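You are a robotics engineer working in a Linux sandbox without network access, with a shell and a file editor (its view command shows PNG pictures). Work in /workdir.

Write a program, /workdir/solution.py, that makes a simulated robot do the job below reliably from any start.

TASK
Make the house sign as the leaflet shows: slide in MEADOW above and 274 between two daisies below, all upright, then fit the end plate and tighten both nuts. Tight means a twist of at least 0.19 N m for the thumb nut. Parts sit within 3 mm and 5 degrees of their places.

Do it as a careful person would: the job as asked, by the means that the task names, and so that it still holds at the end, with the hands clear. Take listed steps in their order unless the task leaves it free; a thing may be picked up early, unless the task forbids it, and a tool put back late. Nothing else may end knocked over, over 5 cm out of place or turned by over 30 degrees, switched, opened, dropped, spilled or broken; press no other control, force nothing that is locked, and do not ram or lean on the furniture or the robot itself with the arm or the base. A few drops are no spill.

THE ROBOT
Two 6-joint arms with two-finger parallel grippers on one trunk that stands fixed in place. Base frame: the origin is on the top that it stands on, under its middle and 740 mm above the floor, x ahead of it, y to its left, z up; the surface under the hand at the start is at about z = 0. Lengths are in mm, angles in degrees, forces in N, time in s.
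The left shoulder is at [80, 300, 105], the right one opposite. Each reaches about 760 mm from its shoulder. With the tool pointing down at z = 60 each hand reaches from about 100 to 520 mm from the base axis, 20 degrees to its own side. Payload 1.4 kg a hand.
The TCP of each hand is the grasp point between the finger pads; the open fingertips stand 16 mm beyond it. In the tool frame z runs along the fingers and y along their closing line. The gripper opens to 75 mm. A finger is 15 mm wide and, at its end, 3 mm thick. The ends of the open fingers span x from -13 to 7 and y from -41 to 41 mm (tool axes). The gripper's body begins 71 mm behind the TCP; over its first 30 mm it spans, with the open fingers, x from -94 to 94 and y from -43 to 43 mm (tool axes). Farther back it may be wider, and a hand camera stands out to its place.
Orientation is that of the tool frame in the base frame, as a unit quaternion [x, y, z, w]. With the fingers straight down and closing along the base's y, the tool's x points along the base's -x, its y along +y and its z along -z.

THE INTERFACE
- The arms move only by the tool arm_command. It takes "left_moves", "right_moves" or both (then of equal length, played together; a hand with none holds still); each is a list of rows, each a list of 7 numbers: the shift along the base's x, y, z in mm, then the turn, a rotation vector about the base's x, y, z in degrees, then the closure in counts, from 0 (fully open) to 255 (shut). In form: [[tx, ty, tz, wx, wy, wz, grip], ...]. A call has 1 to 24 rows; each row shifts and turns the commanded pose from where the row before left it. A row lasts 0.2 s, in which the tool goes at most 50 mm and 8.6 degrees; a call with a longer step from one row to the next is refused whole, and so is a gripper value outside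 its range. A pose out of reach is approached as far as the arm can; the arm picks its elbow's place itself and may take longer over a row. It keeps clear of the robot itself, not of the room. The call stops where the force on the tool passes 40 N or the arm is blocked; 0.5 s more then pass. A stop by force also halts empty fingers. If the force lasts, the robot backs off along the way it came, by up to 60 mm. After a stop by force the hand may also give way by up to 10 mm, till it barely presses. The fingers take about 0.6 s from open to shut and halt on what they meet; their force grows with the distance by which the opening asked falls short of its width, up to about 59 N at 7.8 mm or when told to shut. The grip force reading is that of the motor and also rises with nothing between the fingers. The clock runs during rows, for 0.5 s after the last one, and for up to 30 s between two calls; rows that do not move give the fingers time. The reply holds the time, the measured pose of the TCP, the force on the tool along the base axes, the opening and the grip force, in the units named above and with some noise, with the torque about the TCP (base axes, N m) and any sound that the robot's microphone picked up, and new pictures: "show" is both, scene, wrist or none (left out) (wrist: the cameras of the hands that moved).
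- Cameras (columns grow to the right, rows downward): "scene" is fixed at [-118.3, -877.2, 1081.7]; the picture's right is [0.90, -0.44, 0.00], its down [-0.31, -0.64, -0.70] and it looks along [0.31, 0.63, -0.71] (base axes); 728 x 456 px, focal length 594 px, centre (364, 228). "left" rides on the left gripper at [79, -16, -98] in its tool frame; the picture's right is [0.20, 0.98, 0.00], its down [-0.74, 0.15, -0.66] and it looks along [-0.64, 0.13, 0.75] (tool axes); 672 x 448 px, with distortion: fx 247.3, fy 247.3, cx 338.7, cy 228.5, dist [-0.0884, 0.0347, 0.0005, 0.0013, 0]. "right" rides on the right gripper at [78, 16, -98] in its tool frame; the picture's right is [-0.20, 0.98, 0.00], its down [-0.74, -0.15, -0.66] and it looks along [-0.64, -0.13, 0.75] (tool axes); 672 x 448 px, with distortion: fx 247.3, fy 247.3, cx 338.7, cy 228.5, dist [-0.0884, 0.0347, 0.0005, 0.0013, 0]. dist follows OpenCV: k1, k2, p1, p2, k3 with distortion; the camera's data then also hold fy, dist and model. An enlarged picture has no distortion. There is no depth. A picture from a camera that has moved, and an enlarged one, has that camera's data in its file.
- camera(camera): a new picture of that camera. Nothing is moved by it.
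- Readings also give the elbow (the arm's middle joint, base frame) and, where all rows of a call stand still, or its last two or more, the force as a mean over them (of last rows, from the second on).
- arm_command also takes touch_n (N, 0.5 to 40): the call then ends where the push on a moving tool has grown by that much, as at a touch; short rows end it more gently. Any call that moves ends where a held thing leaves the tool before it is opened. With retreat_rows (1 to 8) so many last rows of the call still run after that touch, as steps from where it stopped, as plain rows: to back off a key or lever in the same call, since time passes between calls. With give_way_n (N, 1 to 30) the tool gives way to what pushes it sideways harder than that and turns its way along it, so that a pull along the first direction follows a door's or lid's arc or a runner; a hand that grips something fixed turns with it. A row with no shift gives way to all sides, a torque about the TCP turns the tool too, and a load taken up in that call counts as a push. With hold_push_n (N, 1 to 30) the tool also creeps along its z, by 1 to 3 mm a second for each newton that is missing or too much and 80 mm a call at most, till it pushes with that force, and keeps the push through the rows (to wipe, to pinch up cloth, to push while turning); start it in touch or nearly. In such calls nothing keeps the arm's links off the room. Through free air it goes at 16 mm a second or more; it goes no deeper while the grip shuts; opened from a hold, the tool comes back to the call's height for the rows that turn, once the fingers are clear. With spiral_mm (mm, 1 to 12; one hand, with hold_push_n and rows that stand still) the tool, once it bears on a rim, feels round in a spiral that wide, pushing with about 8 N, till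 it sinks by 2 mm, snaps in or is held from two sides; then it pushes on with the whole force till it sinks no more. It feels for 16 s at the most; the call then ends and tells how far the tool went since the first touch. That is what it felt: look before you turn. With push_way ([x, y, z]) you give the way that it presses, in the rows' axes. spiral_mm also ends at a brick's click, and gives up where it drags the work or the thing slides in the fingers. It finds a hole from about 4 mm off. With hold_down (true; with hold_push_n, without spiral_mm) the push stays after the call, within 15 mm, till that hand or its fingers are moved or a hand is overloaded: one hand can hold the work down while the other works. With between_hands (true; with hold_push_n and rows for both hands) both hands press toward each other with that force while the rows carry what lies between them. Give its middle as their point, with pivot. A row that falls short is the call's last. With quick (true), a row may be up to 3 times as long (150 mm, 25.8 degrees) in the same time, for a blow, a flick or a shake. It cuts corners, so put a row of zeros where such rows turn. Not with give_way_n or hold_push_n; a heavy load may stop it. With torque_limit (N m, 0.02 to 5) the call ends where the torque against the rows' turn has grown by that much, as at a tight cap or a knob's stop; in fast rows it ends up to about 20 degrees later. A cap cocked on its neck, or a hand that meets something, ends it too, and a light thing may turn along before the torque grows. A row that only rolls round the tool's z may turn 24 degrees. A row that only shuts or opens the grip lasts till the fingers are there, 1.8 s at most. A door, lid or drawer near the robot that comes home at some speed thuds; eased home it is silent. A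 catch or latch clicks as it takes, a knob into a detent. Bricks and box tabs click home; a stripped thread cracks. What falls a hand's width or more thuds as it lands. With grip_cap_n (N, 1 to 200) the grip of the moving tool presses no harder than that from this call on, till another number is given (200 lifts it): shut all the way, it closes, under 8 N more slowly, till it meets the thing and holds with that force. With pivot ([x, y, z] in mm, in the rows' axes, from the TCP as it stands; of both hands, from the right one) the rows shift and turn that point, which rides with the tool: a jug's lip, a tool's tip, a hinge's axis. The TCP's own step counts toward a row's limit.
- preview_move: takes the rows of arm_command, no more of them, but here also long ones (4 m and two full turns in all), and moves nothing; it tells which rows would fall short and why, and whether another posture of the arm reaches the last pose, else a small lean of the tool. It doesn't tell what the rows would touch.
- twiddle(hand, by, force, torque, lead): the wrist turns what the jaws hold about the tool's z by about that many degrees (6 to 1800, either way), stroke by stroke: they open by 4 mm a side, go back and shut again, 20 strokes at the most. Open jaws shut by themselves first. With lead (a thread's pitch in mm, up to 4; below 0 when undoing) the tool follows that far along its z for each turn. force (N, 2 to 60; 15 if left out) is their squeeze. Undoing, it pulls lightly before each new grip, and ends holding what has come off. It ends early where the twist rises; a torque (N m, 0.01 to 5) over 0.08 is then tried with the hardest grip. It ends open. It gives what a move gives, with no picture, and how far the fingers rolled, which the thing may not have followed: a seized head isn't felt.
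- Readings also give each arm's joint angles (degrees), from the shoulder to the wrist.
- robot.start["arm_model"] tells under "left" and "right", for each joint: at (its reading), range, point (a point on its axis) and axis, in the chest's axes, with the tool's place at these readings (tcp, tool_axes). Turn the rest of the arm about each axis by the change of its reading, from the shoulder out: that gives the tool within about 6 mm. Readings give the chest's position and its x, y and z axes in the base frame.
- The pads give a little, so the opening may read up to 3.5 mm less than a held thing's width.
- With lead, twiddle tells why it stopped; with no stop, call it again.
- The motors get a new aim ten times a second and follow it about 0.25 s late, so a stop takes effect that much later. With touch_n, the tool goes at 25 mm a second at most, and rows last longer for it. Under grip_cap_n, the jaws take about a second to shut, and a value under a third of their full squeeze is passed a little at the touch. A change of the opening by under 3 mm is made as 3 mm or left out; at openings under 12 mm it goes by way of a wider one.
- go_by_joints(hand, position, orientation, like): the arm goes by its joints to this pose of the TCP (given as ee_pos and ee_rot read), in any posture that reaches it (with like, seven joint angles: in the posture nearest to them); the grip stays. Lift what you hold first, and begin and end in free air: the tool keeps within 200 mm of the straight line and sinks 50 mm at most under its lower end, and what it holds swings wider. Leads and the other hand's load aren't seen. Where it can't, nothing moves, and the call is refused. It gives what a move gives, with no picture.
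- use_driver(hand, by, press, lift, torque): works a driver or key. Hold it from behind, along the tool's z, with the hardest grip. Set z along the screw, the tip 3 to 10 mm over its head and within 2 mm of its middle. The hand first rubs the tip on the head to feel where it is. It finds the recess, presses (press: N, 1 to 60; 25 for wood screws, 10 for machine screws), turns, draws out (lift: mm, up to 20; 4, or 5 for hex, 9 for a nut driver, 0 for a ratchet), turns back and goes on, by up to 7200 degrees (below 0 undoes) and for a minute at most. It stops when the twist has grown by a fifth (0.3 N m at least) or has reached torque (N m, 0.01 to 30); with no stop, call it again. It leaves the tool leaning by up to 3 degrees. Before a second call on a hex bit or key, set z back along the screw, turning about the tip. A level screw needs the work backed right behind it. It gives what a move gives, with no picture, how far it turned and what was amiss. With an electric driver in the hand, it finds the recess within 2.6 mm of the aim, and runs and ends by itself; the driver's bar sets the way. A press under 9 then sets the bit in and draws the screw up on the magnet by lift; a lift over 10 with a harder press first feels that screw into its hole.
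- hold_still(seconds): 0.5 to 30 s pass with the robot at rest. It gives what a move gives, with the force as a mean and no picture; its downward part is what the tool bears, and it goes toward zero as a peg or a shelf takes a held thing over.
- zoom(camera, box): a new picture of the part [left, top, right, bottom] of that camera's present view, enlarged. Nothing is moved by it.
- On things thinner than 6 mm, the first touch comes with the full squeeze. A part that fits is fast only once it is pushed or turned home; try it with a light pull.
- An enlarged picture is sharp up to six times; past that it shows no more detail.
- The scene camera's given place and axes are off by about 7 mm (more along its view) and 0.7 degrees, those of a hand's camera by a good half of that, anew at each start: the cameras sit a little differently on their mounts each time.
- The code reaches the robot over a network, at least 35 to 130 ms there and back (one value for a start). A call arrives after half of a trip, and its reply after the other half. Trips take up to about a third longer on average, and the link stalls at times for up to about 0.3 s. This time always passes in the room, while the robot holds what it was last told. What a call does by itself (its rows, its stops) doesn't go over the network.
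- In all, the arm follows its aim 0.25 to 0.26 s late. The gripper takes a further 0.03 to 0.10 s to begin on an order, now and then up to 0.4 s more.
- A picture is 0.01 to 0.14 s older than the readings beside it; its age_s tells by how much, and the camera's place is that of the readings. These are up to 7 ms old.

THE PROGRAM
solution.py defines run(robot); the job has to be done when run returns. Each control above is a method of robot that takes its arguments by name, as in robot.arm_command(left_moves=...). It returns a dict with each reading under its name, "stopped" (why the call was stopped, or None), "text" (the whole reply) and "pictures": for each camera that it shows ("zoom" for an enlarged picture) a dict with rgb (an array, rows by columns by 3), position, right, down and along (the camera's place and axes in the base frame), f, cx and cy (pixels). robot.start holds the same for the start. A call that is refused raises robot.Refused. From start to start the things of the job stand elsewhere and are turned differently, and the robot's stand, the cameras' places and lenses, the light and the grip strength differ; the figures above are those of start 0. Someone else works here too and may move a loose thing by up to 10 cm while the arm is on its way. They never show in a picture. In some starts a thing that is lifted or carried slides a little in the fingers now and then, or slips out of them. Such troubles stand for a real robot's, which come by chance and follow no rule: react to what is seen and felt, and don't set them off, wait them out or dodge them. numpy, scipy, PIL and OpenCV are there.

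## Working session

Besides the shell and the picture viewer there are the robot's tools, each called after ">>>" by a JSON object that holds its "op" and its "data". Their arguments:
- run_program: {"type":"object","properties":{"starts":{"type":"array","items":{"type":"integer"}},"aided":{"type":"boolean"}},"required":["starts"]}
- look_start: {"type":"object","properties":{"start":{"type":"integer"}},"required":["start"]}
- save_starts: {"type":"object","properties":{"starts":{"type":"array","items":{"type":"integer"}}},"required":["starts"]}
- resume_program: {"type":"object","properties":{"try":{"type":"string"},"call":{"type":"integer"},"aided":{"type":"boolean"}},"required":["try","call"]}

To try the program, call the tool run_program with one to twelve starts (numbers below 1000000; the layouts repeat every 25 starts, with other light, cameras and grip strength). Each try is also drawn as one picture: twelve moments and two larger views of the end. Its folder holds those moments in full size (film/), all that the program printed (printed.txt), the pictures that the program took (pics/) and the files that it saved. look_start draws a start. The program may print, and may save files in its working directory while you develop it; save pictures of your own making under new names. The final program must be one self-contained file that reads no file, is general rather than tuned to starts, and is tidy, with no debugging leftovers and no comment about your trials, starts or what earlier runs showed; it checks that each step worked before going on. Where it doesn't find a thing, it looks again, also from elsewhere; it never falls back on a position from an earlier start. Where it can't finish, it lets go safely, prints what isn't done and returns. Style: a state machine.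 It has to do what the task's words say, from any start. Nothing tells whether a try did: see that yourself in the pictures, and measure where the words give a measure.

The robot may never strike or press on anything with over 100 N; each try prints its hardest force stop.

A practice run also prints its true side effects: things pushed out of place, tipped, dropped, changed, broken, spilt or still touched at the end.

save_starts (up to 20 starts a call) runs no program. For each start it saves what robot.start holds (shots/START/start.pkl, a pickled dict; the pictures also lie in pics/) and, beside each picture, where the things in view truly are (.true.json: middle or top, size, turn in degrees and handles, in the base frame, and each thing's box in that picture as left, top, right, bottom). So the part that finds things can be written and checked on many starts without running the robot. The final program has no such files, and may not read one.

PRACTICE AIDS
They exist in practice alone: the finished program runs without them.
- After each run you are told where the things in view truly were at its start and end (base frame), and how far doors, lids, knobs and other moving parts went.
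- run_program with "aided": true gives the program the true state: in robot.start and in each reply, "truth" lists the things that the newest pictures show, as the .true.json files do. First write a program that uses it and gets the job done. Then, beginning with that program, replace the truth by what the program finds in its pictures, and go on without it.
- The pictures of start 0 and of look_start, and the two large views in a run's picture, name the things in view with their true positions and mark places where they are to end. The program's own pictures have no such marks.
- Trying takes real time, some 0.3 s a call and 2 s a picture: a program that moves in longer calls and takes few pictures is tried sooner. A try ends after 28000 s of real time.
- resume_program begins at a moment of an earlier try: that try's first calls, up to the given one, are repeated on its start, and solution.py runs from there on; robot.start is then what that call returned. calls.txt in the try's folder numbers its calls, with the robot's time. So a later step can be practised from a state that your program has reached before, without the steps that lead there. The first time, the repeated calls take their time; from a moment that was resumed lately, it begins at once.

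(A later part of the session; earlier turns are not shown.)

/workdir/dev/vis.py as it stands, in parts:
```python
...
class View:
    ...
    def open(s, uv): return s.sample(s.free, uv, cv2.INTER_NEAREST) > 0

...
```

```bash
cd /workdir; sed -n 136,195p src/e_find.py; sed -n 60,90p src/c_shapes.py; sed -n 1,118p src/d_view.py;  cd dev; python mont.py /tmp/m2.png 4 0.45 ../runs/035_start29/dbg/v{188,369,451,464,483,606,370,452}*.jpg
```

```text
def fit_tile(view, expected, spread):
    """The tile near a place in the camera's frame, with the label that its face shows."""
    labels, place, ray = list(GLYPHS), expected, expected[:3, 3] + TILE_THICK * expected[:3, 2]
    for step, least in ((1.5, 0.4), (1, 0.5), (0.4, 0.55)):
        nudges = step * grid((-3, 0, 3), (-3, 0, 3), (-7, 0, 7), (-0.045, 0, 0.045))
        places = shift(*(nudges[:, 3:] * ray).T) @ place @ flat(*nudges[:, :3].T)
        whole = match_face(view, places, labels)[0]
        at, which = np.unravel_index(whole.argmax(), whole.shape)
        place = places[at]
        if whole.max() < least:
            return None
    fit = view.fit(expected, edge_stages(view, SHAPES[labels[which]], place, 2, 1.5, 1, 1), spread, place)
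    whole, glyph = match_face(view, fit.in_camera[None], labels)[:, 0]
    second, first = np.argsort(glyph)[-2:]
    sure = whole[first] > 0.7 and glyph[first] > max(0.6, glyph[second] + 0.1) and fit.share > 0.7
    return fit.named(labels[first], sure and WIDTHS[labels[first]] == WIDTHS[labels[which]])


def fit_nut(view, place, spread):
    """A nut: first its rim against all that is less warm, then all its edges."""
    def rim(eye):
        edges = SHAPES["nut"].edges(eye)
        far_side = ((eye - edges[:, :3]) * edges[:, 6:]).sum(1) < 0
        return edges[(length(edges[:, :2]) > 6) & (far_side | (edges[:, 2] == NUT_BOSS))]
    stages = [(rim, max(2.0, round(reach * view.scale(place))), -WARMTH) for reach in (6, 3, 2)]
    return view.fit(place, stages + edge_stages(view, SHAPES["nut"], place, 1.2, 0.8), (*spread[:5], 0.01))


def fit_loose_nut(view, place, spread):
    fit = fit_nut(view, place, spread)
    rings = np.array([circle(0, 0, NUT_HEIGHT, radius, 12)[:, :3] for radius in (1.2, 7.5)])
    hole, top = np.median(view.sample(view.colour, view.pixels(apply(fit.in_camera, rings)))[..., 0], 1)
    return fit.named("nut", fit.share > 0.7 and fit.count > 50 and top - hole > 0.12)


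def fit_stud(view, place):
    """The stud whose axis is near the z axis of a place; only its place in plan is free."""
    edges = SHAPES["stud"].edges
    stages = [(edges, max(2.0, round(reach * view.scale(place))), -WARMTH) for reach in (2.5, 1.5)]
    fit = view.fit(place, stages + [(edges, 2.0, None)], (2, 2, 0.01, 0.01, 0.01, 0.01))
    return fit.named("stud", fit.share > 0.7)


def fit_slab(view, label, place, spread, thorough=False):
    """The frame or the plate: first its outline against the wood, then all its edges, if need be from other starts."""
    shape, scale = SHAPES[label], view.scale(place)
    reaches = [round(reach * scale) for reach in 1.5 * spread[0] / np.array([1, 2, 4]) if reach > max(2, 2.5 / scale)]
    stages = edge_stages(view, shape, place, 2, 1.5, 1, 0.7)
    fit = view.fit(place, [(shape.outline, reach, WARMTH) for reach in reaches] + stages, spread)
    for reach in (10, 8)[:1 + thorough]:
        if fit.merit < 0.94 and (fit.share > 0.45 or thorough):
            for start in itertools.chain([place], view.likely_places(shape, fit.in_camera if fit.share > 0.5 else place, reach)):
                fit = max(fit, view.fit(place, stages, spread, start), key=lambda fit: fit.merit)
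                if fit.merit > 0.94:
                    break
    return fit.named(label, fit.share > 0.7 and fit.count > 110)


def fit_thing(view, label, T, spread):
    """The fit of a thing that is expected near the pose T; None if the view does not bear it out."""

    def edges(self, eye):
        """Edge samples that can be seen from a point of the shape's frame."""
        found, rounded = self.samples.copy(), self.radii > 0
        sight = (eye - found[:, :3]) / length(eye - found[:, :3])[:, None]
        shown = self.sides * (sight * found[:, 6:]).sum(1) >= 0.06 * np.abs(self.sides)
        grazed = np.cross(found[rounded, 3:6], sight[rounded])
        found[rounded, 6:] = grazed / length(grazed)[:, None]
        found[:, :3] += self.radii[:, None] * found[:, 6:]
        found = found[shown]
        return found if len(self.boxes) == 1 else found[~hidden(eye, found[:, :3], self.boxes)]

    def hull(self, margin=0.0):
        """Corners of the main body, widened in plan."""
        return self.vertices * (*(1 + margin / self.half), 1)

    def outline(self, eye):
        """The visible edges that have the bare table beyond them."""
        found = self.edges(eye)
        beyond = found[:, :3] + found[:, 6:]
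        ground = eye + (beyond - eye) * (eye[2] / (eye[2] - beyond[:, 2]))[:, None]
        return found[~hidden(eye, ground, self.boxes)]


def tile_shape(width):
    x, y = width / 2, TILE_LENGTH / 2
    face = rectangle(-x, x, -y, y, TILE_THICK - BEVEL, 1.5)
    band = segment((1 - x, BAND_Y, TILE_THICK), (x - 1, BAND_Y, TILE_THICK), Y, 2)
    return Shape([box(-x, x, -y, y, 0, TILE_THICK)], [(face, ANY_SIDE, 0), (band, ANY_SIDE, 0)])




# ---------------------------------------------------------------- pictures

WARMTH = np.array([0, 1, 0], np.float32)
BRIGHTNESS = np.array([1, 0, 0], np.float32)


class View:
    """One picture with its camera; `free` marks the pixels that are not masked."""

    def __init__(self, picture, eye):
        self.rgb, self.eye = np.asarray(picture["rgb"]), eye
        self.focal = np.array([picture["f"], picture.get("fy", picture["f"])])
        self.centre = np.array([picture["cx"], picture["cy"]]) - 0.5
        self.distortion = np.array(picture.get("dist", [0] * 5), float)
        self.size = np.array(self.rgb.shape[1::-1])
        self.free = np.ones(self.rgb.shape[:2], np.uint8)

    @property
    @functools.lru_cache(maxsize=3)
    def plain(self):
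        return np.float32(self.rgb) / np.float32(1.7 * self.rgb.mean())

    @property
    @functools.lru_cache(maxsize=3)
    def colour(self):
        """Log brightness, warmth (red over blue) and greenness."""
        return cv2.transform(np.log(np.float32(self.rgb) + 12), np.array([[2, 2, 2], [6, 0, -6], [-3, 6, -3]]) / 6)

    @functools.lru_cache(maxsize=8)
    def smoothed(self, level):
        return cv2.GaussianBlur(self.colour, (0, 0), np.exp(level / 2.5))

    @property
    def camera(self):
        return self.eye.camera()

    def scale(self, place):
        """Pixels a mm at a place in the camera's frame."""
        return self.focal[0] / length(place[:3, 3])

    def blurred(self, pixels):
        return self.smoothed(round(2.5 * np.log(max(pixels, 0.4))))

    def pixels(self, points):
        """Pixels of points given in the camera's frame."""
        depth = np.maximum(points[..., 2], 1e-3)
        x, y = points[..., 0] / depth, points[..., 1] / depth
        r = np.minimum(x * x + y * y, 4)
        k1, k2, p1, p2, k3 = self.distortion
        gain = 1 + r * (k1 + r * (k2 + r * k3))
        return np.stack([x * gain + 2 * p1 * x * y + p2 * (r + 2 * x * x),
                         y * gain + p1 * (r + 2 * y * y) + 2 * p2 * x * y], -1) * self.focal + self.centre

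    @staticmethod
    def sample(image, uv, method=cv2.INTER_LINEAR, border=cv2.BORDER_REPLICATE):
        places = np.clip(uv, -10, 4000).astype(np.float32).reshape(uv.shape[0], -1, 2)
        return cv2.remap(image, places, None, method, borderMode=border).reshape(uv.shape[:-1] + image.shape[2:])

    def shows(self, uv):
        return self.sample(self.free, uv, cv2.INTER_NEAREST, cv2.BORDER_CONSTANT) > 0

    def hide(self, points):
        """Mask the hull of points given in the camera's frame."""
        points = points[points[:, 2] > 5]
        if len(points) > 2:
            hull = cv2.convexHull(np.clip(self.pixels(points), -9000, 9000).astype(np.int32))
            cv2.fillConvexPoly(self.free, hull, 0)

    def without(self, hulls):
        """The same view with some hulls masked, which are given in the base frame."""
        view = copy.copy(self)
        view.free = self.free.copy()
        for points in hulls:
            view.hide(apply(inv(self.camera), points))
        return view

    def plan(self, in_camera, xs, ys):
        """Colours on a grid in the plane z = 0 of a frame (rows along x), and where they are seen."""
        points = in_camera[:3, 3] + xs[:, None, None] * in_camera[:3, 0] + ys[None, :, None] * in_camera[:3, 1]
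        uv = self.pixels(points)
        coarse = self.focal[0] * (xs[1] - xs[0]) / max(np.median(length(points)), 50)
        return self.sample(self.blurred(0.4 * coarse), uv), self.shows(uv) & (points[..., 2] > 10)

    def edge_normals(self, in_camera, edges):
        points = apply(in_camera, edges[:, :3])
        uv = self.pixels(points)
        along, outward = (self.pixels(points + 0.2 * edges[:, k:k + 3] @ in_camera[:3, :3].T) - uv for k in (3, 6))
        normals = along[:, ::-1] * (-1, 1) / (length(along)[:, None] + 1e-9)
        return uv, normals * np.where((outward * normals).sum(1) < 0, -1, 1)[:, None]

    def nearest_edges(self, uv, normals, reach, rising):
        """Offset and strength of the likeliest edge along each normal.

        `rising` names the colour that grows outward; with None any contrast counts."""
        steps = np.arange(-reach - 1.5, reach + 1.6, 0.5)
        across = np.array([-1.5, 0, 1.5])[:, None] * (normals[:, ::-1] * (-1, 1))[:, None, None]
        places = (uv[:, None] + steps[:, None] * normals[:, None])[:, :, None] + across
        profile = self.sample(self.plain if rising is None else self.colour, places).mean(2)
        slope = profile[:, 3:] - profile[:, :-3]
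        slope = length(slope) if rising is None else slope @ rising
        seen = self.shows(places[:, :, 1])
        seen, steps = seen[:, 5:] & seen[:, :-5], steps[2:-3] + 0.25
        before, here, after = slope[:, :-2], slope[:, 1:-1], slope[:, 2:]
        merit = np.sqrt(np.maximum(here, 0)) * np.exp(-(steps / reach) ** 2) * ((here >= after) & (here > before) & seen)
        at = np.arange(len(uv)), merit.argmax(1)
        vertex = 0.25 * (after[at] - before[at]) / np.maximum(2 * here[at] - before[at] - after[at], 1e-6)
        found = merit[at] > 0
        return np.where(found, steps[at[1]] + vertex, 0), np.where(found, here[at], 0)

    def likely_places(self, shape, place, reach):
        """Shifts of a place at which a shape's edges have the most contrast across them, best first."""
        edges = shape.edges(inv(place)[:3, 3])
        edges = edges[self.shows(self.pixels(apply(place, edges[:, :3]))[None])[0]] if len(edges) else edges
        if len(edges) < 15:
            return
        edges, step = edges[::len(edges) // 150 + 1], max(1.5 / self.scale(place), 1.2)
```

View /tmp/m2.png

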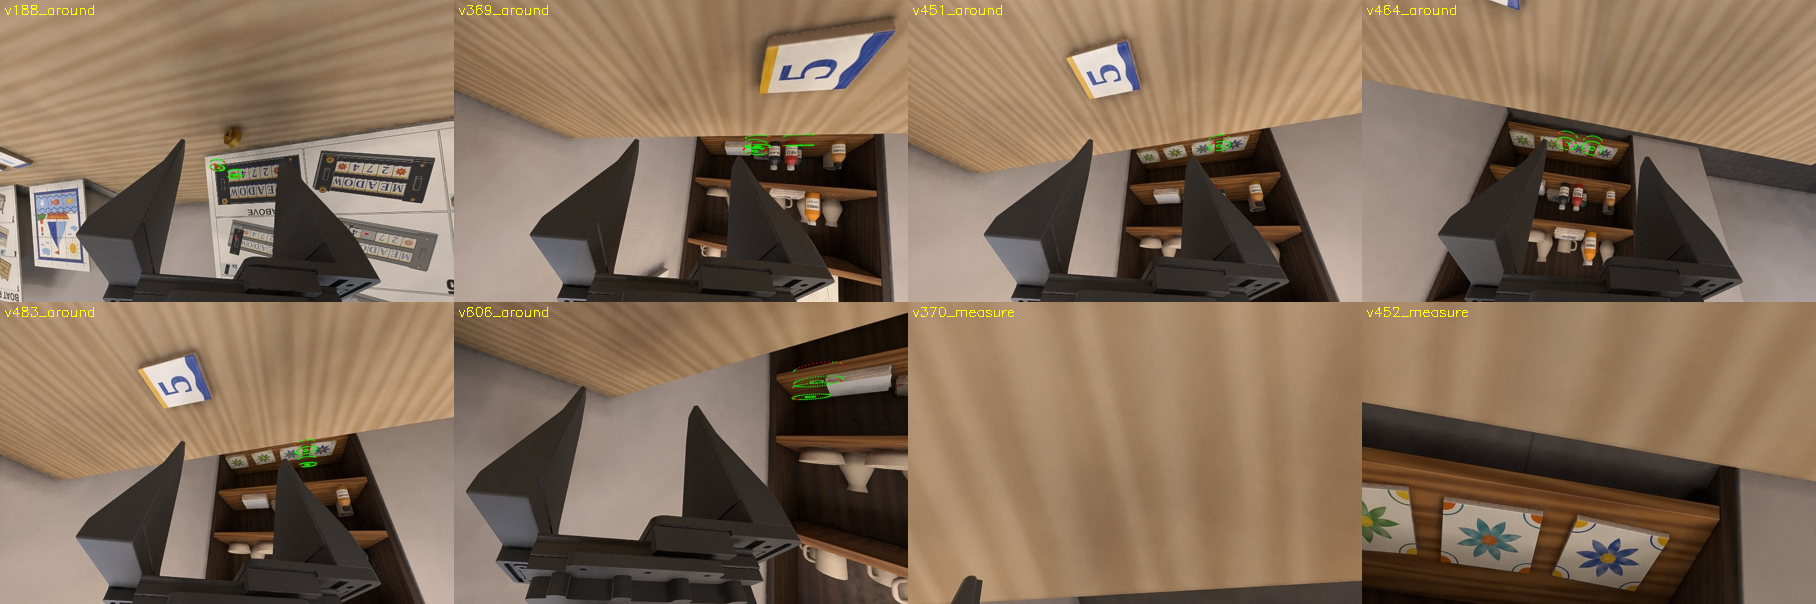

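```bash
cd /workdir; python - <<'E'
import glob,re,numpy as np
for f in sorted(glob.glob('runs/03[1-5]*/log.txt')+glob.glob('runs/029*/log.txt')):
    st='';out=[];gaps=[]
    for l in open(f):
        if l.startswith('--'): st=l.split()[1:3]
        if l.startswith('hold') and '[' in l:
            v=np.array(l[l.index('[')+1:l.index(']')].split(),float)
            if np.linalg.norm(v[:3])>3.6 or np.abs(v[3:]).max()>4: out.append(f'{st[1]}{v.tolist()}')
        if 'held thing left' in l or 'missed' in l: out.append('<<'+st[1]+(' LOST' if 'held' in l else ' missed')+'>>')
        if l.startswith('gap') and st[0]=='grasp' and st[1]=='nut': gaps.append(l.split()[1])
    print(f[5:-8],gaps,*out)
E
```

```text
029_start1 [] W[-0.4, -1.4, -2.0, -4.6, 0.0, -0.2]
029_start11 []
029_start4 ['23.40', '23.40']
029_start6 ['23.60', '22.30'] <<plate LOST>>
029_start7 ['22.40', '22.10', '23.50'] plate[-0.5, -6.8, -2.4, 0.0, -0.0, -0.0] plate[-0.0, -6.8, 0.1, -0.4, -0.0, 0.1] plate[0.0, -6.5, 0.1, -0.0, -0.0, -0.0] plate[0.0, -6.7, -0.3, 0.4, -0.0, 0.0]
031_start10 ['22.20', '23.60']
031_start26 ['23.40', '23.80'] A[0.3, 3.3, -5.2, 1.9, 0.0, -0.0]
031_start36 ['23.40', '23.70'] A[-0.1, 4.8, -1.3, 0.6, 0.0, -0.2]
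031_start8 ['23.60', '23.00']
031_start9 [] <<W LOST>>
032_start13 []
032_start14 ['22.30', '23.80', '23.40'] E[5.2, 0.2, 0.5, -0.0, -0.3, -0.1]
032_start15 ['23.80', '23.00'] <<A missed>> A[4.0, -0.1, 0.6, -0.1, 0.8, 0.1] D[-0.5, 2.9, -4.8, 1.1, 0.1, 0.1] O[-0.4, 4.8, -0.6, 0.1, -0.0, 0.3] 7[-0.3, 4.1, 0.2, 0.7, 0.2, -0.1]
032_start16 ['23.70', '21.80', '22.20'] 2[-1.3, -0.4, -3.6, 0.2, -0.3, -0.0] daisy[0.3, -3.0, 2.1, -1.4, -0.0, 0.2] plate[-0.4, -1.5, -7.0, -1.4, -0.3, -0.1]
032_start9 ['23.70', '21.80', '22.20'] daisy[5.2, -0.4, 1.4, 0.2, -0.3, -0.1] <<nut LOST>>
033_start13 ['23.10', '23.40', '23.40']
033_start17 ['22.10', '22.40', '22.30']
033_start19 ['22.30', '23.60'] <<D missed>>
033_start20 ['22.10', '22.00'] <<daisy missed>>
033_start21 ['23.70', '22.30']
034_start12 []
034_start22 ['23.70', '23.70'] M[-0.3, -3.6, -2.8, -1.1, 0.3, 0.1] E[2.7, 0.6, -2.5, -0.3, -1.4, -0.1]
034_start23 ['22.00', '22.40', '23.60'] M[3.0, -0.3, -2.4, 0.4, -1.2, 0.1] E[-0.0, -3.7, -3.6, -2.3, -0.1, -0.2]
034_start24 ['23.40', '22.40']
034_start25 ['23.40', '23.70']
035_start29 ['23.60', '23.20'] <<nut LOST>>
035_start35 ['22.30', '22.30']
035_start45 ['22.20', '22.20']
035_start50 ['23.60', '22.80', '22.40'] E[-0.9, 0.6, 0.2, 0.1, 5.4, -0.1] 4[0.4, 0.1, -3.6, -0.6, 0.1, 0.4] <<nut LOST>>
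035_start62 [] E[8.8, -0.0, 1.8, 0.2, 4.8, 0.0]
```

```bash
cd /workdir; wc -l src/*.py; ls runs | tail -20
```

```text
   107 src/a_math.py
   239 src/b_arm.py
   164 src/c_shapes.py
   177 src/d_view.py
   289 src/e_find.py
   351 src/f_world.py
   364 src/g_plan.py
   200 src/h_work.py
   427 src/i_job.py
  2318 total
032_start13
032_start14
032_start15
032_start16
032_start9
033_start13
033_start17
033_start19
033_start20
033_start21
034_start12
034_start22
034_start23
034_start24
034_start25
035_start29
035_start35
035_start45
035_start50
035_start62
```

```bash
cd /workdir; cat src/i_job.py
```

```text
# ---------------------------------------------------------------- the job

INWARD_VIEWS = ((-12, 0), (-25, -90), (-50, 0), (-70, 90))
OUTWARD_VIEWS = ((25, 90), (55, 0), (70, -90))
SCENE_BOXES = ([0, 0, 400, 250], [328, 0, 728, 250], [0, 206, 400, 456], [328, 206, 728, 456])
PUSH_TO, SWAY = 87.0, np.array([1.5, 3, 3, 1.5, 0, -2, -4, -4, -4, -2.5, -1, -1])
FREE, STIFF, TIGHT = range(3)
STIFF_TWIST, TIGHT_TWIST, FULL_TWIST = 0.25, 0.27, 0.35
PATIENCE = 12


class Job(Worker):
    """The state machine. Each state is a method that returns the next state; a Setback leads to `recover`."""

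    def __init__(self, robot):
        super().__init__(robot)
        self.visits, self.trouble = collections.Counter(), None
        self.mark = self.target = self.pull = None
        self.empty_places, self.dragged_from, self.pushed, self.turned, self.feel = [], {}, False, 0, FREE

    def run(self, state):
        while state:
            self.visits[state.__name__] += 1
            if self.visits[state.__name__] > PATIENCE and state != self.choose:
                state = self.give_up
            try:
                note("--", state.__name__, self.steps and self.step.label)
                state = state()
            except (Setback, self.robot.Refused) as trouble:
                note("SETBACK", trouble)
                self.trouble, state = trouble, self.recover

    # -- finding

    def survey(self):
        """Calibrate the cameras and the arms, and find all the parts and the room around them."""
        world, parks = self.world, self.planner.parks
        for arm in world.arms:
            self.go(arm, parks.setdefault(arm, lookout(arm, arm.side * arm.q[0])))
        wide, close = [world.look()], [world.look(box=part) for part in SCENE_BOXES]
        for arm in world.arms:
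            whole, parts = self.scan(arm, INWARD_VIEWS)
            world.find_mount(arm, whole, parts)
            wide, close = wide + whole, close + parts
        world.take_in_tiles(close)
        world.draw_map(wide + close, ("frame",))
        for arm in world.arms:
            azimuths = [azimuth for azimuth in range(-10, 51, 10) if self.clear_air(arm, lookout(arm, azimuth))]
            parks[arm] = lookout(arm, max(azimuths)) if azimuths else parks[arm]
            whole, parts = self.scan(arm, OUTWARD_VIEWS)
            world.take_in_tiles(parts)
            wide, close = wide + whole, close + parts
        world.draw_map(wide + close, ("frame", "plate", "nut"))
        note("marks", *[f"{m.label}:{len(m.sightings)}" for m in world.marks], [float(parks[a][0]) for a in world.arms])
        return self.choose

    def choose(self):
        """Decide how the present step goes on."""
        if not self.steps:
            return self.finish
        if not self.world.all(self.world.frame_label):
            return self.overview
        if self.stage == HELD:
            return self.carry
        if self.stage == LAID:
            return {"plate": self.check_plate, "nut": self.check_nut}.get(self.step.label, self.check_tile)
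        plans = [(*self.planner.choose_grip(self.step, mark), mark) for mark in self.world.all(self.step.label)]
        if not plans:
            return self.search
        self.grip, effort, self.mark = min(plans, key=lambda plan: plan[1])
        note("grip", self.grip.arm.name, self.grip.width, self.grip.lean, effort, self.mark.pose[:3, 3])
        may_drag = not isinstance(self.mark, Perch) and (self.visits["drag"] < 3 or not np.isfinite(effort))
        self.grip, self.pull = may_drag and self.planner.choose_drag(self.mark) or (self.grip, None)
        if self.pull is None and not np.isfinite(effort):
            self.world.retire(self.mark)
            raise Setback(f"{self.step} is out of reach")
        return self.approach

    def search(self):
        """Look for the frame or the step's thing: first where it was last, then all over the table."""
        world = self.world
        label = self.step.label if world.all(world.frame_label) else world.frame_label
        if label in self.dragged_from:
            world.marks.append(Mark(label, self.dragged_from.pop(label)))
            return self.choose
        near = world.last_seen.get(label, np.mean([mark.pose for mark in world.marks] or [shift(300)], 0))
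        for arm, tool, place in self.planner.vantages(near[:2, 3]):
            self.travel(arm, tool, OPEN)
            if any(self.take_in(fit) for fit in world.look_around(arm, label, place)):
                return self.choose
        self.trouble = f"the {label} is not found" if label == world.frame_label else f"{self.step} is not found"
        return self.give_up

    def overview(self):
        """Look for the frame from high up, as at the start."""
        world = self.world
        for arm, park in self.planner.parks.items():
            self.go(arm, park)
        views = [world.look(box=part) for part in SCENE_BOXES]
        for arm, bearings in itertools.product(world.arms, (INWARD_VIEWS, OUTWARD_VIEWS)):
            views += itertools.chain(*self.scan(arm, bearings))
        world.take_in_others(views, [world.frame_label])
        note("overview", *[mark.pose[:3, 3] for mark in world.all(world.frame_label)])
        return self.choose if world.all(world.frame_label) else self.search

    def take_in(self, fit):
        """Note where a thing has been found; False if it is a part of the sign, or has twice been a mistake."""
        if fit.label == self.world.frame_label:
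            self.world.record(fit, 20)
            return True
        local = inv(self.world.frame.pose) @ fit.pose
        if self.step.on_track(local):
            self.stage, self.rest = LAID, local
            return True
        fixed = inside(self.world.frame, fit.pose, 0) and (local[0, 3] < -CHANNEL_END or local[2, 3] < FLOOR - 5)
        if (fixed or any(step.label == fit.label and step.on_track(local) for step in self.done)
                or sum(apart(fit.pose, T) < 12 for T in self.empty_places) > 1):
            return False
        self.world.record_close(fit)
        return True

    # -- fetching

    def approach(self):
        """Hover over the thing and see that it is still there."""
        mark, spread = self.mark, ASKEW if isinstance(self.mark, Perch) else NEAR
        above = hover(mark.pose) if self.pull is None else shift(*lead_in(self.pull)) @ mark.pose
        self.travel(self.arm, above @ self.grip.hold, self.grip.gap)
        view = self.close_up(mark.pose, 30)
        fits = [fit_known(view, mark.label, mark.pose, spread)]
        if not fits[0] or fits[0].share < 0.9:
            fits += find(view, mark.label, mark.pose[:2, 3], SHAPES[mark.label].half.max() + 45, spread, mark.pose[2, 3])
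        note("measure", view, fits)
        fit = min((fit for fit in fits if fit and fit.label == mark.label),
                  key=lambda fit: apart(fit.pose, mark.pose) - 20 * fit.share, default=None)
        if not fit or not mark.matches(fit.pose, 20) or self.under_lips(fit.pose).min() > 12:
            self.world.retire(mark)
            if fit and self.take_in(fit):
                return self.choose
            self.empty_places.append(mark.pose)
            raise Blocked(f"{self.step} is not seen where it was")
        self.target = fit.pose if spread is ASKEW else levelled(fit.pose)
        self.target = self.target @ turn(2, yaw_of(mark.pose) - yaw_of(mark.facing(fit.pose)))
        note("at", untwist(inv(mark.pose) @ self.target))
        mark.add(fit)
        self.world.calibrate(1)
        return self.grasp if self.pull is None else self.drag

    def drag(self):
        """Press a fingertip on the thing and draw it toward the arm."""
        arm, tool = self.arm, self.target @ self.grip.hold
        pressed = shift(z=-min(6 + 3 * self.visits["drag"], 15)) @ tool
        arm.settle(shift(*lead_in(self.pull) / 5) @ tool, within=2)
        path = arm.solve(shift(*np.linspace(0, self.pull, int(length(self.pull) / 10) + 2).T) @ pressed)
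        arm.follow(np.vstack([arm.straight(tool, pace=5), path[:1], path[:1]]), free=False)
        touched = arm.tool()
        note("pressed", self.pull, *arm.miss(tool), arm.reply[arm.name + "_wrist_force"], 180 - tilt_of(tool))
        arm.follow(path[~np.isnan(path[:, 0])], free=False)
        note("dragged", *arm.miss(shift(*self.pull) @ tool), arm.reply[arm.name + "_wrist_force"])
        self.planner.shunned.append(self.aim)
        self.world.retire(self.mark)
        self.dragged_from[self.mark.label] = self.target
        self.world.marks.append(Mark(self.mark.label, shift(*arm.miss(touched)[0]) @ self.target))
        self.rise(arm)
        return self.choose

    def grasp(self):
        grip, arm = self.grip, self.arm
        tool = self.target @ grip.hold
        arm.settle(shift(z=16) @ tool, within=1.6)
        if self.lower(tool, pace=6) > 2.5 and self.lower(shift(z=-1.5) @ tool, pace=3) > 6.5:
            raise Blocked("the fingers met something on the way down")
        self.pinch()
        self.world.retire(self.mark)
        self.dragged_from.pop(self.mark.label, None)
        self.stage, back = HELD, self.under_lips(self.target).max() + 4
        if back > 0:
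            arm.follow(arm.straight(shift(*back * self.world.frame.pose[:3, 0]) @ arm.tool(), pace=3), free=False)
        self.rise(arm)
        return self.carry

    def carry(self):
        """Take the held thing over the frame, or over a place for a new grip."""
        self.grip.fits_frame &= self.grip.tries < 3
        in_frame, self.target = self.planner.choose_place(self.step, self.grip)
        note("to", in_frame, self.target[:3, 3], yaw_of(self.target))
        self.travel(self.arm, hover(self.world.frame.pose @ self.target if in_frame else self.target) @ self.grip.hold)
        if not self.grip.holds():
            raise Setback(f"{self.step} has slipped")
        if not in_frame:
            return self.put_down
        return {"plate": self.lay_plate, "nut": self.set_nut}.get(self.step.label, self.lay_tile)

    def put_down(self):
        """Put the thing on the table, to take it up with a better grip."""
        grip, measured = self.grip, self.measure_hold()
        if self.lower(shift(z=max(-1, -grip.tips())) @ self.target @ grip.hold, pace=6) > 5.5 and measured:
            self.world.room.bare &= ~footprint(self.target, 40)
            raise Setback("the place on the table is taken")
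        self.world.marks.append(Mark(grip.label, self.arm.tool() @ inv(grip.hold)))
        self.release(LOOSE)
        return self.choose

    def take_again(self):
        """The thing lies badly in the frame and has to be taken up once more."""
        self.world.marks.append(Perch(self.step.label, self.seen @ self.rest))
        self.stage = LOOSE
        return self.choose

    # -- tiles

    def lay_tile(self):
        """Lay the tile in front of its channel, and work it from side to side so that it drops between the low rails."""
        arm = self.arm
        self.line_up()
        place = self.seen @ self.target
        arm.settle(shift(z=7) @ place @ self.grip.hold)
        if self.lower(shift(z=-1.5) @ place @ self.grip.hold, pace=3) > 7.5:
            raise Setback("something lies in front of the channel")
        aside = np.sign((inv(self.seen) @ arm.tool() @ arm.mount)[1, 3] - self.target[1, 3]) * SWAY
        path = arm.solve(place @ shift(0, aside, -2) @ self.grip.hold)
        arm.follow(np.vstack([arm.q, path[~np.isnan(path[:, 0])]]), free=False)
        note("swayed", arm.miss(place @ self.grip.hold)[0] @ place[:3, :3], arm.reply[arm.name + "_wrist_force"])
        self.rest, self.pushed = self.target, False
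        self.release(LAID)
        return self.check_tile

    def check_tile(self):
        """See whether the tile is far enough in its channel, or else lies so that it can be slid in."""
        step, half = self.step, WIDTHS[self.step.label] / 2
        ends = shift((PUSH_TO, self.rest[0, 3] + half + 7), step.laid[1, 3], FLOOR)
        self.inspect(IN_CHANNEL if self.rest[0, 3] - half < CHANNEL_END - 8 else ASKEW, *ends)
        x, y = self.rest[:2, 3]
        if x + half < CHANNEL_END + (0.6 if step.last else -6):
            return self.advance
        on_rail = abs((y - step.laid[1, 3]) / 3.5 + untwist(self.rest)[3] / 12) > 0.75
        askew = on_rail or tilt_of(self.rest) > 8 or abs(yaw_of(self.rest)) > 6
        if x - half > CHANNEL_END - 7 and (askew or self.pushed):
            return self.take_again
        return self.slide_tile

    def slide_tile(self):
        """Push the tile, and those before it, along the channel with the shut fingertips."""
        arm, y, half = self.arm, self.step.laid[1, 3], WIDTHS[self.step.label] / 2

        def behind(rear, lift=0):
            return self.seen @ shift(rear, y, FLOOR + lift) @ self.grip.hold
        rear = self.rest[0, 3] + half
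        arm.follow(arm.straight(behind(rear + 7, 30)))
        arm.settle(behind(rear + 7, 10), within=1.5)
        if self.lower(behind(rear + 7), pace=5) > 4:
            raise Blocked("the fingers do not get behind the tile")
        end, sink, self.pushed = PUSH_TO - min(3 * (self.visits["slide_tile"] - 1), 6), 0, True
        for stop in np.linspace(rear, end, int((rear - end) / 16) + 2):
            arm.follow(arm.straight(behind(stop, -sink), pace=6), free=False)
            lag, _, height = arm.miss(behind(stop))[0] @ self.seen[:3, :3]
            note("push", stop, self.seen[:3, :3].T @ arm.miss(behind(stop))[0], arm.reply[arm.name + "_wrist_force"], sink)
            reached, sink = stop + lag, np.clip(sink + height - 0.5, 0, 4)
            self.rest = shift(min(rear, reached + 4) - half, y, FLOOR)
            if lag > 12:
                break
        arm.follow(arm.straight(behind(reached + 8, 1), pace=6), free=False)
        self.rise(arm)
        return self.check_tile

    # -- the end plate

    def lay_plate(self):
        """Lower the end plate over both studs, drawn back against them so that it passes the ends of the lips."""
        self.line_up()
        self.thread_on(shift(z=STUD_TOP - RAIL_TOP) @ self.seen @ self.target)
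        for off_lips in (2, 4.5):
            tool = self.seen @ shift(off_lips) @ self.target @ self.grip.hold
            self.arm.follow(self.arm.straight(shift(z=LIP_TOP + 4 - RAIL_TOP) @ tool, pace=3), free=False)
            height = self.lower(shift(z=-2) @ tool, pace=3)
            if height < 5:
                break
        if height > 8.5:
            raise Setback("the end plate does not go down on the studs")
        self.rest = self.target
        self.release(LAID, by=14)
        return self.check_plate

    def check_plate(self):
        """See whether the plate lies flat on the rails."""
        self.inspect(ON_STUDS)
        offset = self.rest[:3, 3] - self.step.laid[:3, 3]
        if tilt_of(self.rest) > 2.5 or length(offset[:2]) > 2.8 or offset[2] > 3:
            return self.take_again
        self.world.close_frame()
        return self.advance

    # -- nuts

    def set_nut(self):
        """Slide the nut onto the tip of its stud."""
        view = self.line_up().without([apply(self.arm.tool() @ inv(self.grip.hold), SHAPES["nut"].hull(1.2))])
        foot = self.seen @ shift(z=-STUD_TOP) @ self.target
        stud = fit_stud(view, inv(view.camera) @ foot)
        note("stud", view, [stud], stud and (inv(self.seen) @ stud.pose)[:3, 3])
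        if not stud and self.visits["set_nut"] < 3:
            raise Blocked("the stud is not seen")
        self.thread_on((stud.pose if stud else foot) @ shift(z=STUD_TOP))
        self.rest, self.turned, self.feel = shift(z=-6) @ self.target, 0, FREE
        self.release(LAID, by=12)
        return self.check_nut

    def check_nut(self):
        """See that the nut sits on its stud, and once it feels tight, that it is down on the plate."""
        self.inspect(ON_STUD)
        offset = self.rest[:3, 3] - self.step.final[:3, 3]
        if length(offset[:2]) > 7:
            return self.take_again
        if self.feel == TIGHT and (offset[2] < 3.5 or self.turned > 1800):
            return self.advance
        return self.turn_nut if self.feel == FREE else self.tighten_nut

    def around_nut(self):
        """Bring the open fingers around the nut; the arc of tool poses for turning it, and the index of this one."""
        arm = self.arm
        arc = self.planner.arc(arm, self.seen @ shift(*self.rest[:2, 3]))
        note("arc", len(arc) * ARC_STEP, arm.name, len(arc) and 180 - tilt_of(arc[0]))
        if len(arc) < 6:
            raise Blocked("there is no room to turn the nut")
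        at = min(np.abs(wrap(yaw_of(arc) - yaw_of(arm.tool()))).argmin(), max(len(arc) - 9, 0))
        self.travel(arm, shift(z=28) @ arc[at], NUT_GAP)
        arm.settle(shift(z=20) @ arc[at], within=1.5)
        if self.lower(arc[at], pace=6) > 4:
            raise Blocked("the fingers do not get around the nut")
        return arc, at

    def leave_nut(self, feel):
        self.feel, self.rest = feel, self.step.final
        self.arm.set_gap(NUT_GAP)
        self.rise(self.arm)
        return self.check_nut

    def turn_nut(self):
        """Run the nut down stroke by stroke, until the twist stops the hand."""
        arm, (arc, at), turned = self.arm, self.around_nut(), self.turned
        pressed, back = arm.solve(shift(z=-min(2 + turned // 2500, 5)) @ arc), arm.solve(arc)
        with contextlib.suppress(Resisted):
            while self.turned < turned + 2800:
                self.aim = arm, arc[0]
                arm.set_gap(NUT_GAP)
                arm.follow(back[:at + 1:2][::-1], free=False, quick=True)
                self.pinch()
                self.aim, at = (arm, arc[-1]), len(arc) - 1
                arm.follow(pressed[::-2][::-1][1:], free=False, quick=True, torque_limit=STIFF_TWIST)
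                self.turned += at * ARC_STEP
                note("stroke", self.turned, arm.miss(arc[at])[0], arm.reply[arm.name + "_moment"], arm.reply[arm.name + "_wrist_force"], arm.gap)
        self.turned += np.abs(back - arm.q).max(1).argmin() * ARC_STEP
        if turned + 200 < self.turned < 2800:
            self.visits.clear()
        return self.leave_nut(STIFF)

    def tighten_nut(self):
        """Turn on in small steps and read the twist; the fingers bite hardest once on every facet of the rim."""
        arm, (arc, at), hardest = self.arm, self.around_nut(), 0
        axis = shift(*(self.seen @ self.rest)[:3, 3])
        self.pinch()
        for angle in np.arange(3, min(46, (len(arc) - 1 - at) * ARC_STEP + 1), 3):
            arm.follow(arm.solve(axis @ turn(2, [-angle]) @ inv(axis) @ arc[at]), free=False)
            hardest = max(hardest, arm.reply[arm.name + "_moment"][2])
            note("twist", angle, arm.reply[arm.name + "_moment"], wrap(yaw_of(arm.tool()) - yaw_of(arc[at])) + angle, arm.gap)
            if hardest >= FULL_TWIST:
                break
        return self.leave_nut(TIGHT if hardest >= TIGHT_TWIST else FREE)

    # -- going on, and ending

    def advance(self):
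        """The step is done."""
        self.done.append(self.steps.pop(0))
        self.stage, self.empty_places, self.turned, self.feel = LOOSE, [], 0, FREE
        self.visits.clear()
        return self.choose

    def recover(self):
        """See whether the hand still has its thing, shun a pose that did not work, and back off upward."""
        if self.stage == HELD:
            self.arm.set_gap(0)
            if not self.grip.holds():
                self.lose(self.arm.tool())
                self.aim = None
        if isinstance(self.trouble, Blocked) and self.aim:
            self.planner.shunned.append(self.aim)
        self.aim = None
        for arm in self.world.arms:
            if not len(self.load(arm)) and 5 < arm.gap < OPEN - 2:
                arm.set_gap(min(arm.gap + 10, OPEN))
            self.rise(arm)
        return self.choose if self.world.room else self.survey

    def give_up(self):
        """Put down what is held, and tell what is not done."""
        attempt = contextlib.suppress(Setback, self.robot.Refused)
        if self.stage == HELD:
            self.grip.fits_frame = False
            with attempt:
                self.rise(self.arm)
                self.carry()
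            with attempt:
                tool = self.arm.tool()
                self.lower(shift(z=-apply(tool, self.load(self.arm))[:, 2].min()) @ tool, pace=6)
            with attempt:
                self.release(LOOSE)
        print(f"Stopped, since {self.trouble or 'a step keeps failing'}. Not in place:", ", ".join(map(str, self.steps)))
        return self.finish

    def finish(self):
        """Take both hands clear."""
        for arm, park in self.planner.parks.items():
            with contextlib.suppress(Setback, self.robot.Refused):
                if arm.gap > 5:
                    arm.set_gap(min(arm.gap + 10, OPEN))
                self.rise(arm)
                self.go(arm, park)
        if not self.steps:
            print("The sign is assembled and both nuts are tight.")


def run(robot):
    job = Job(robot)
    job.run(job.survey)
```

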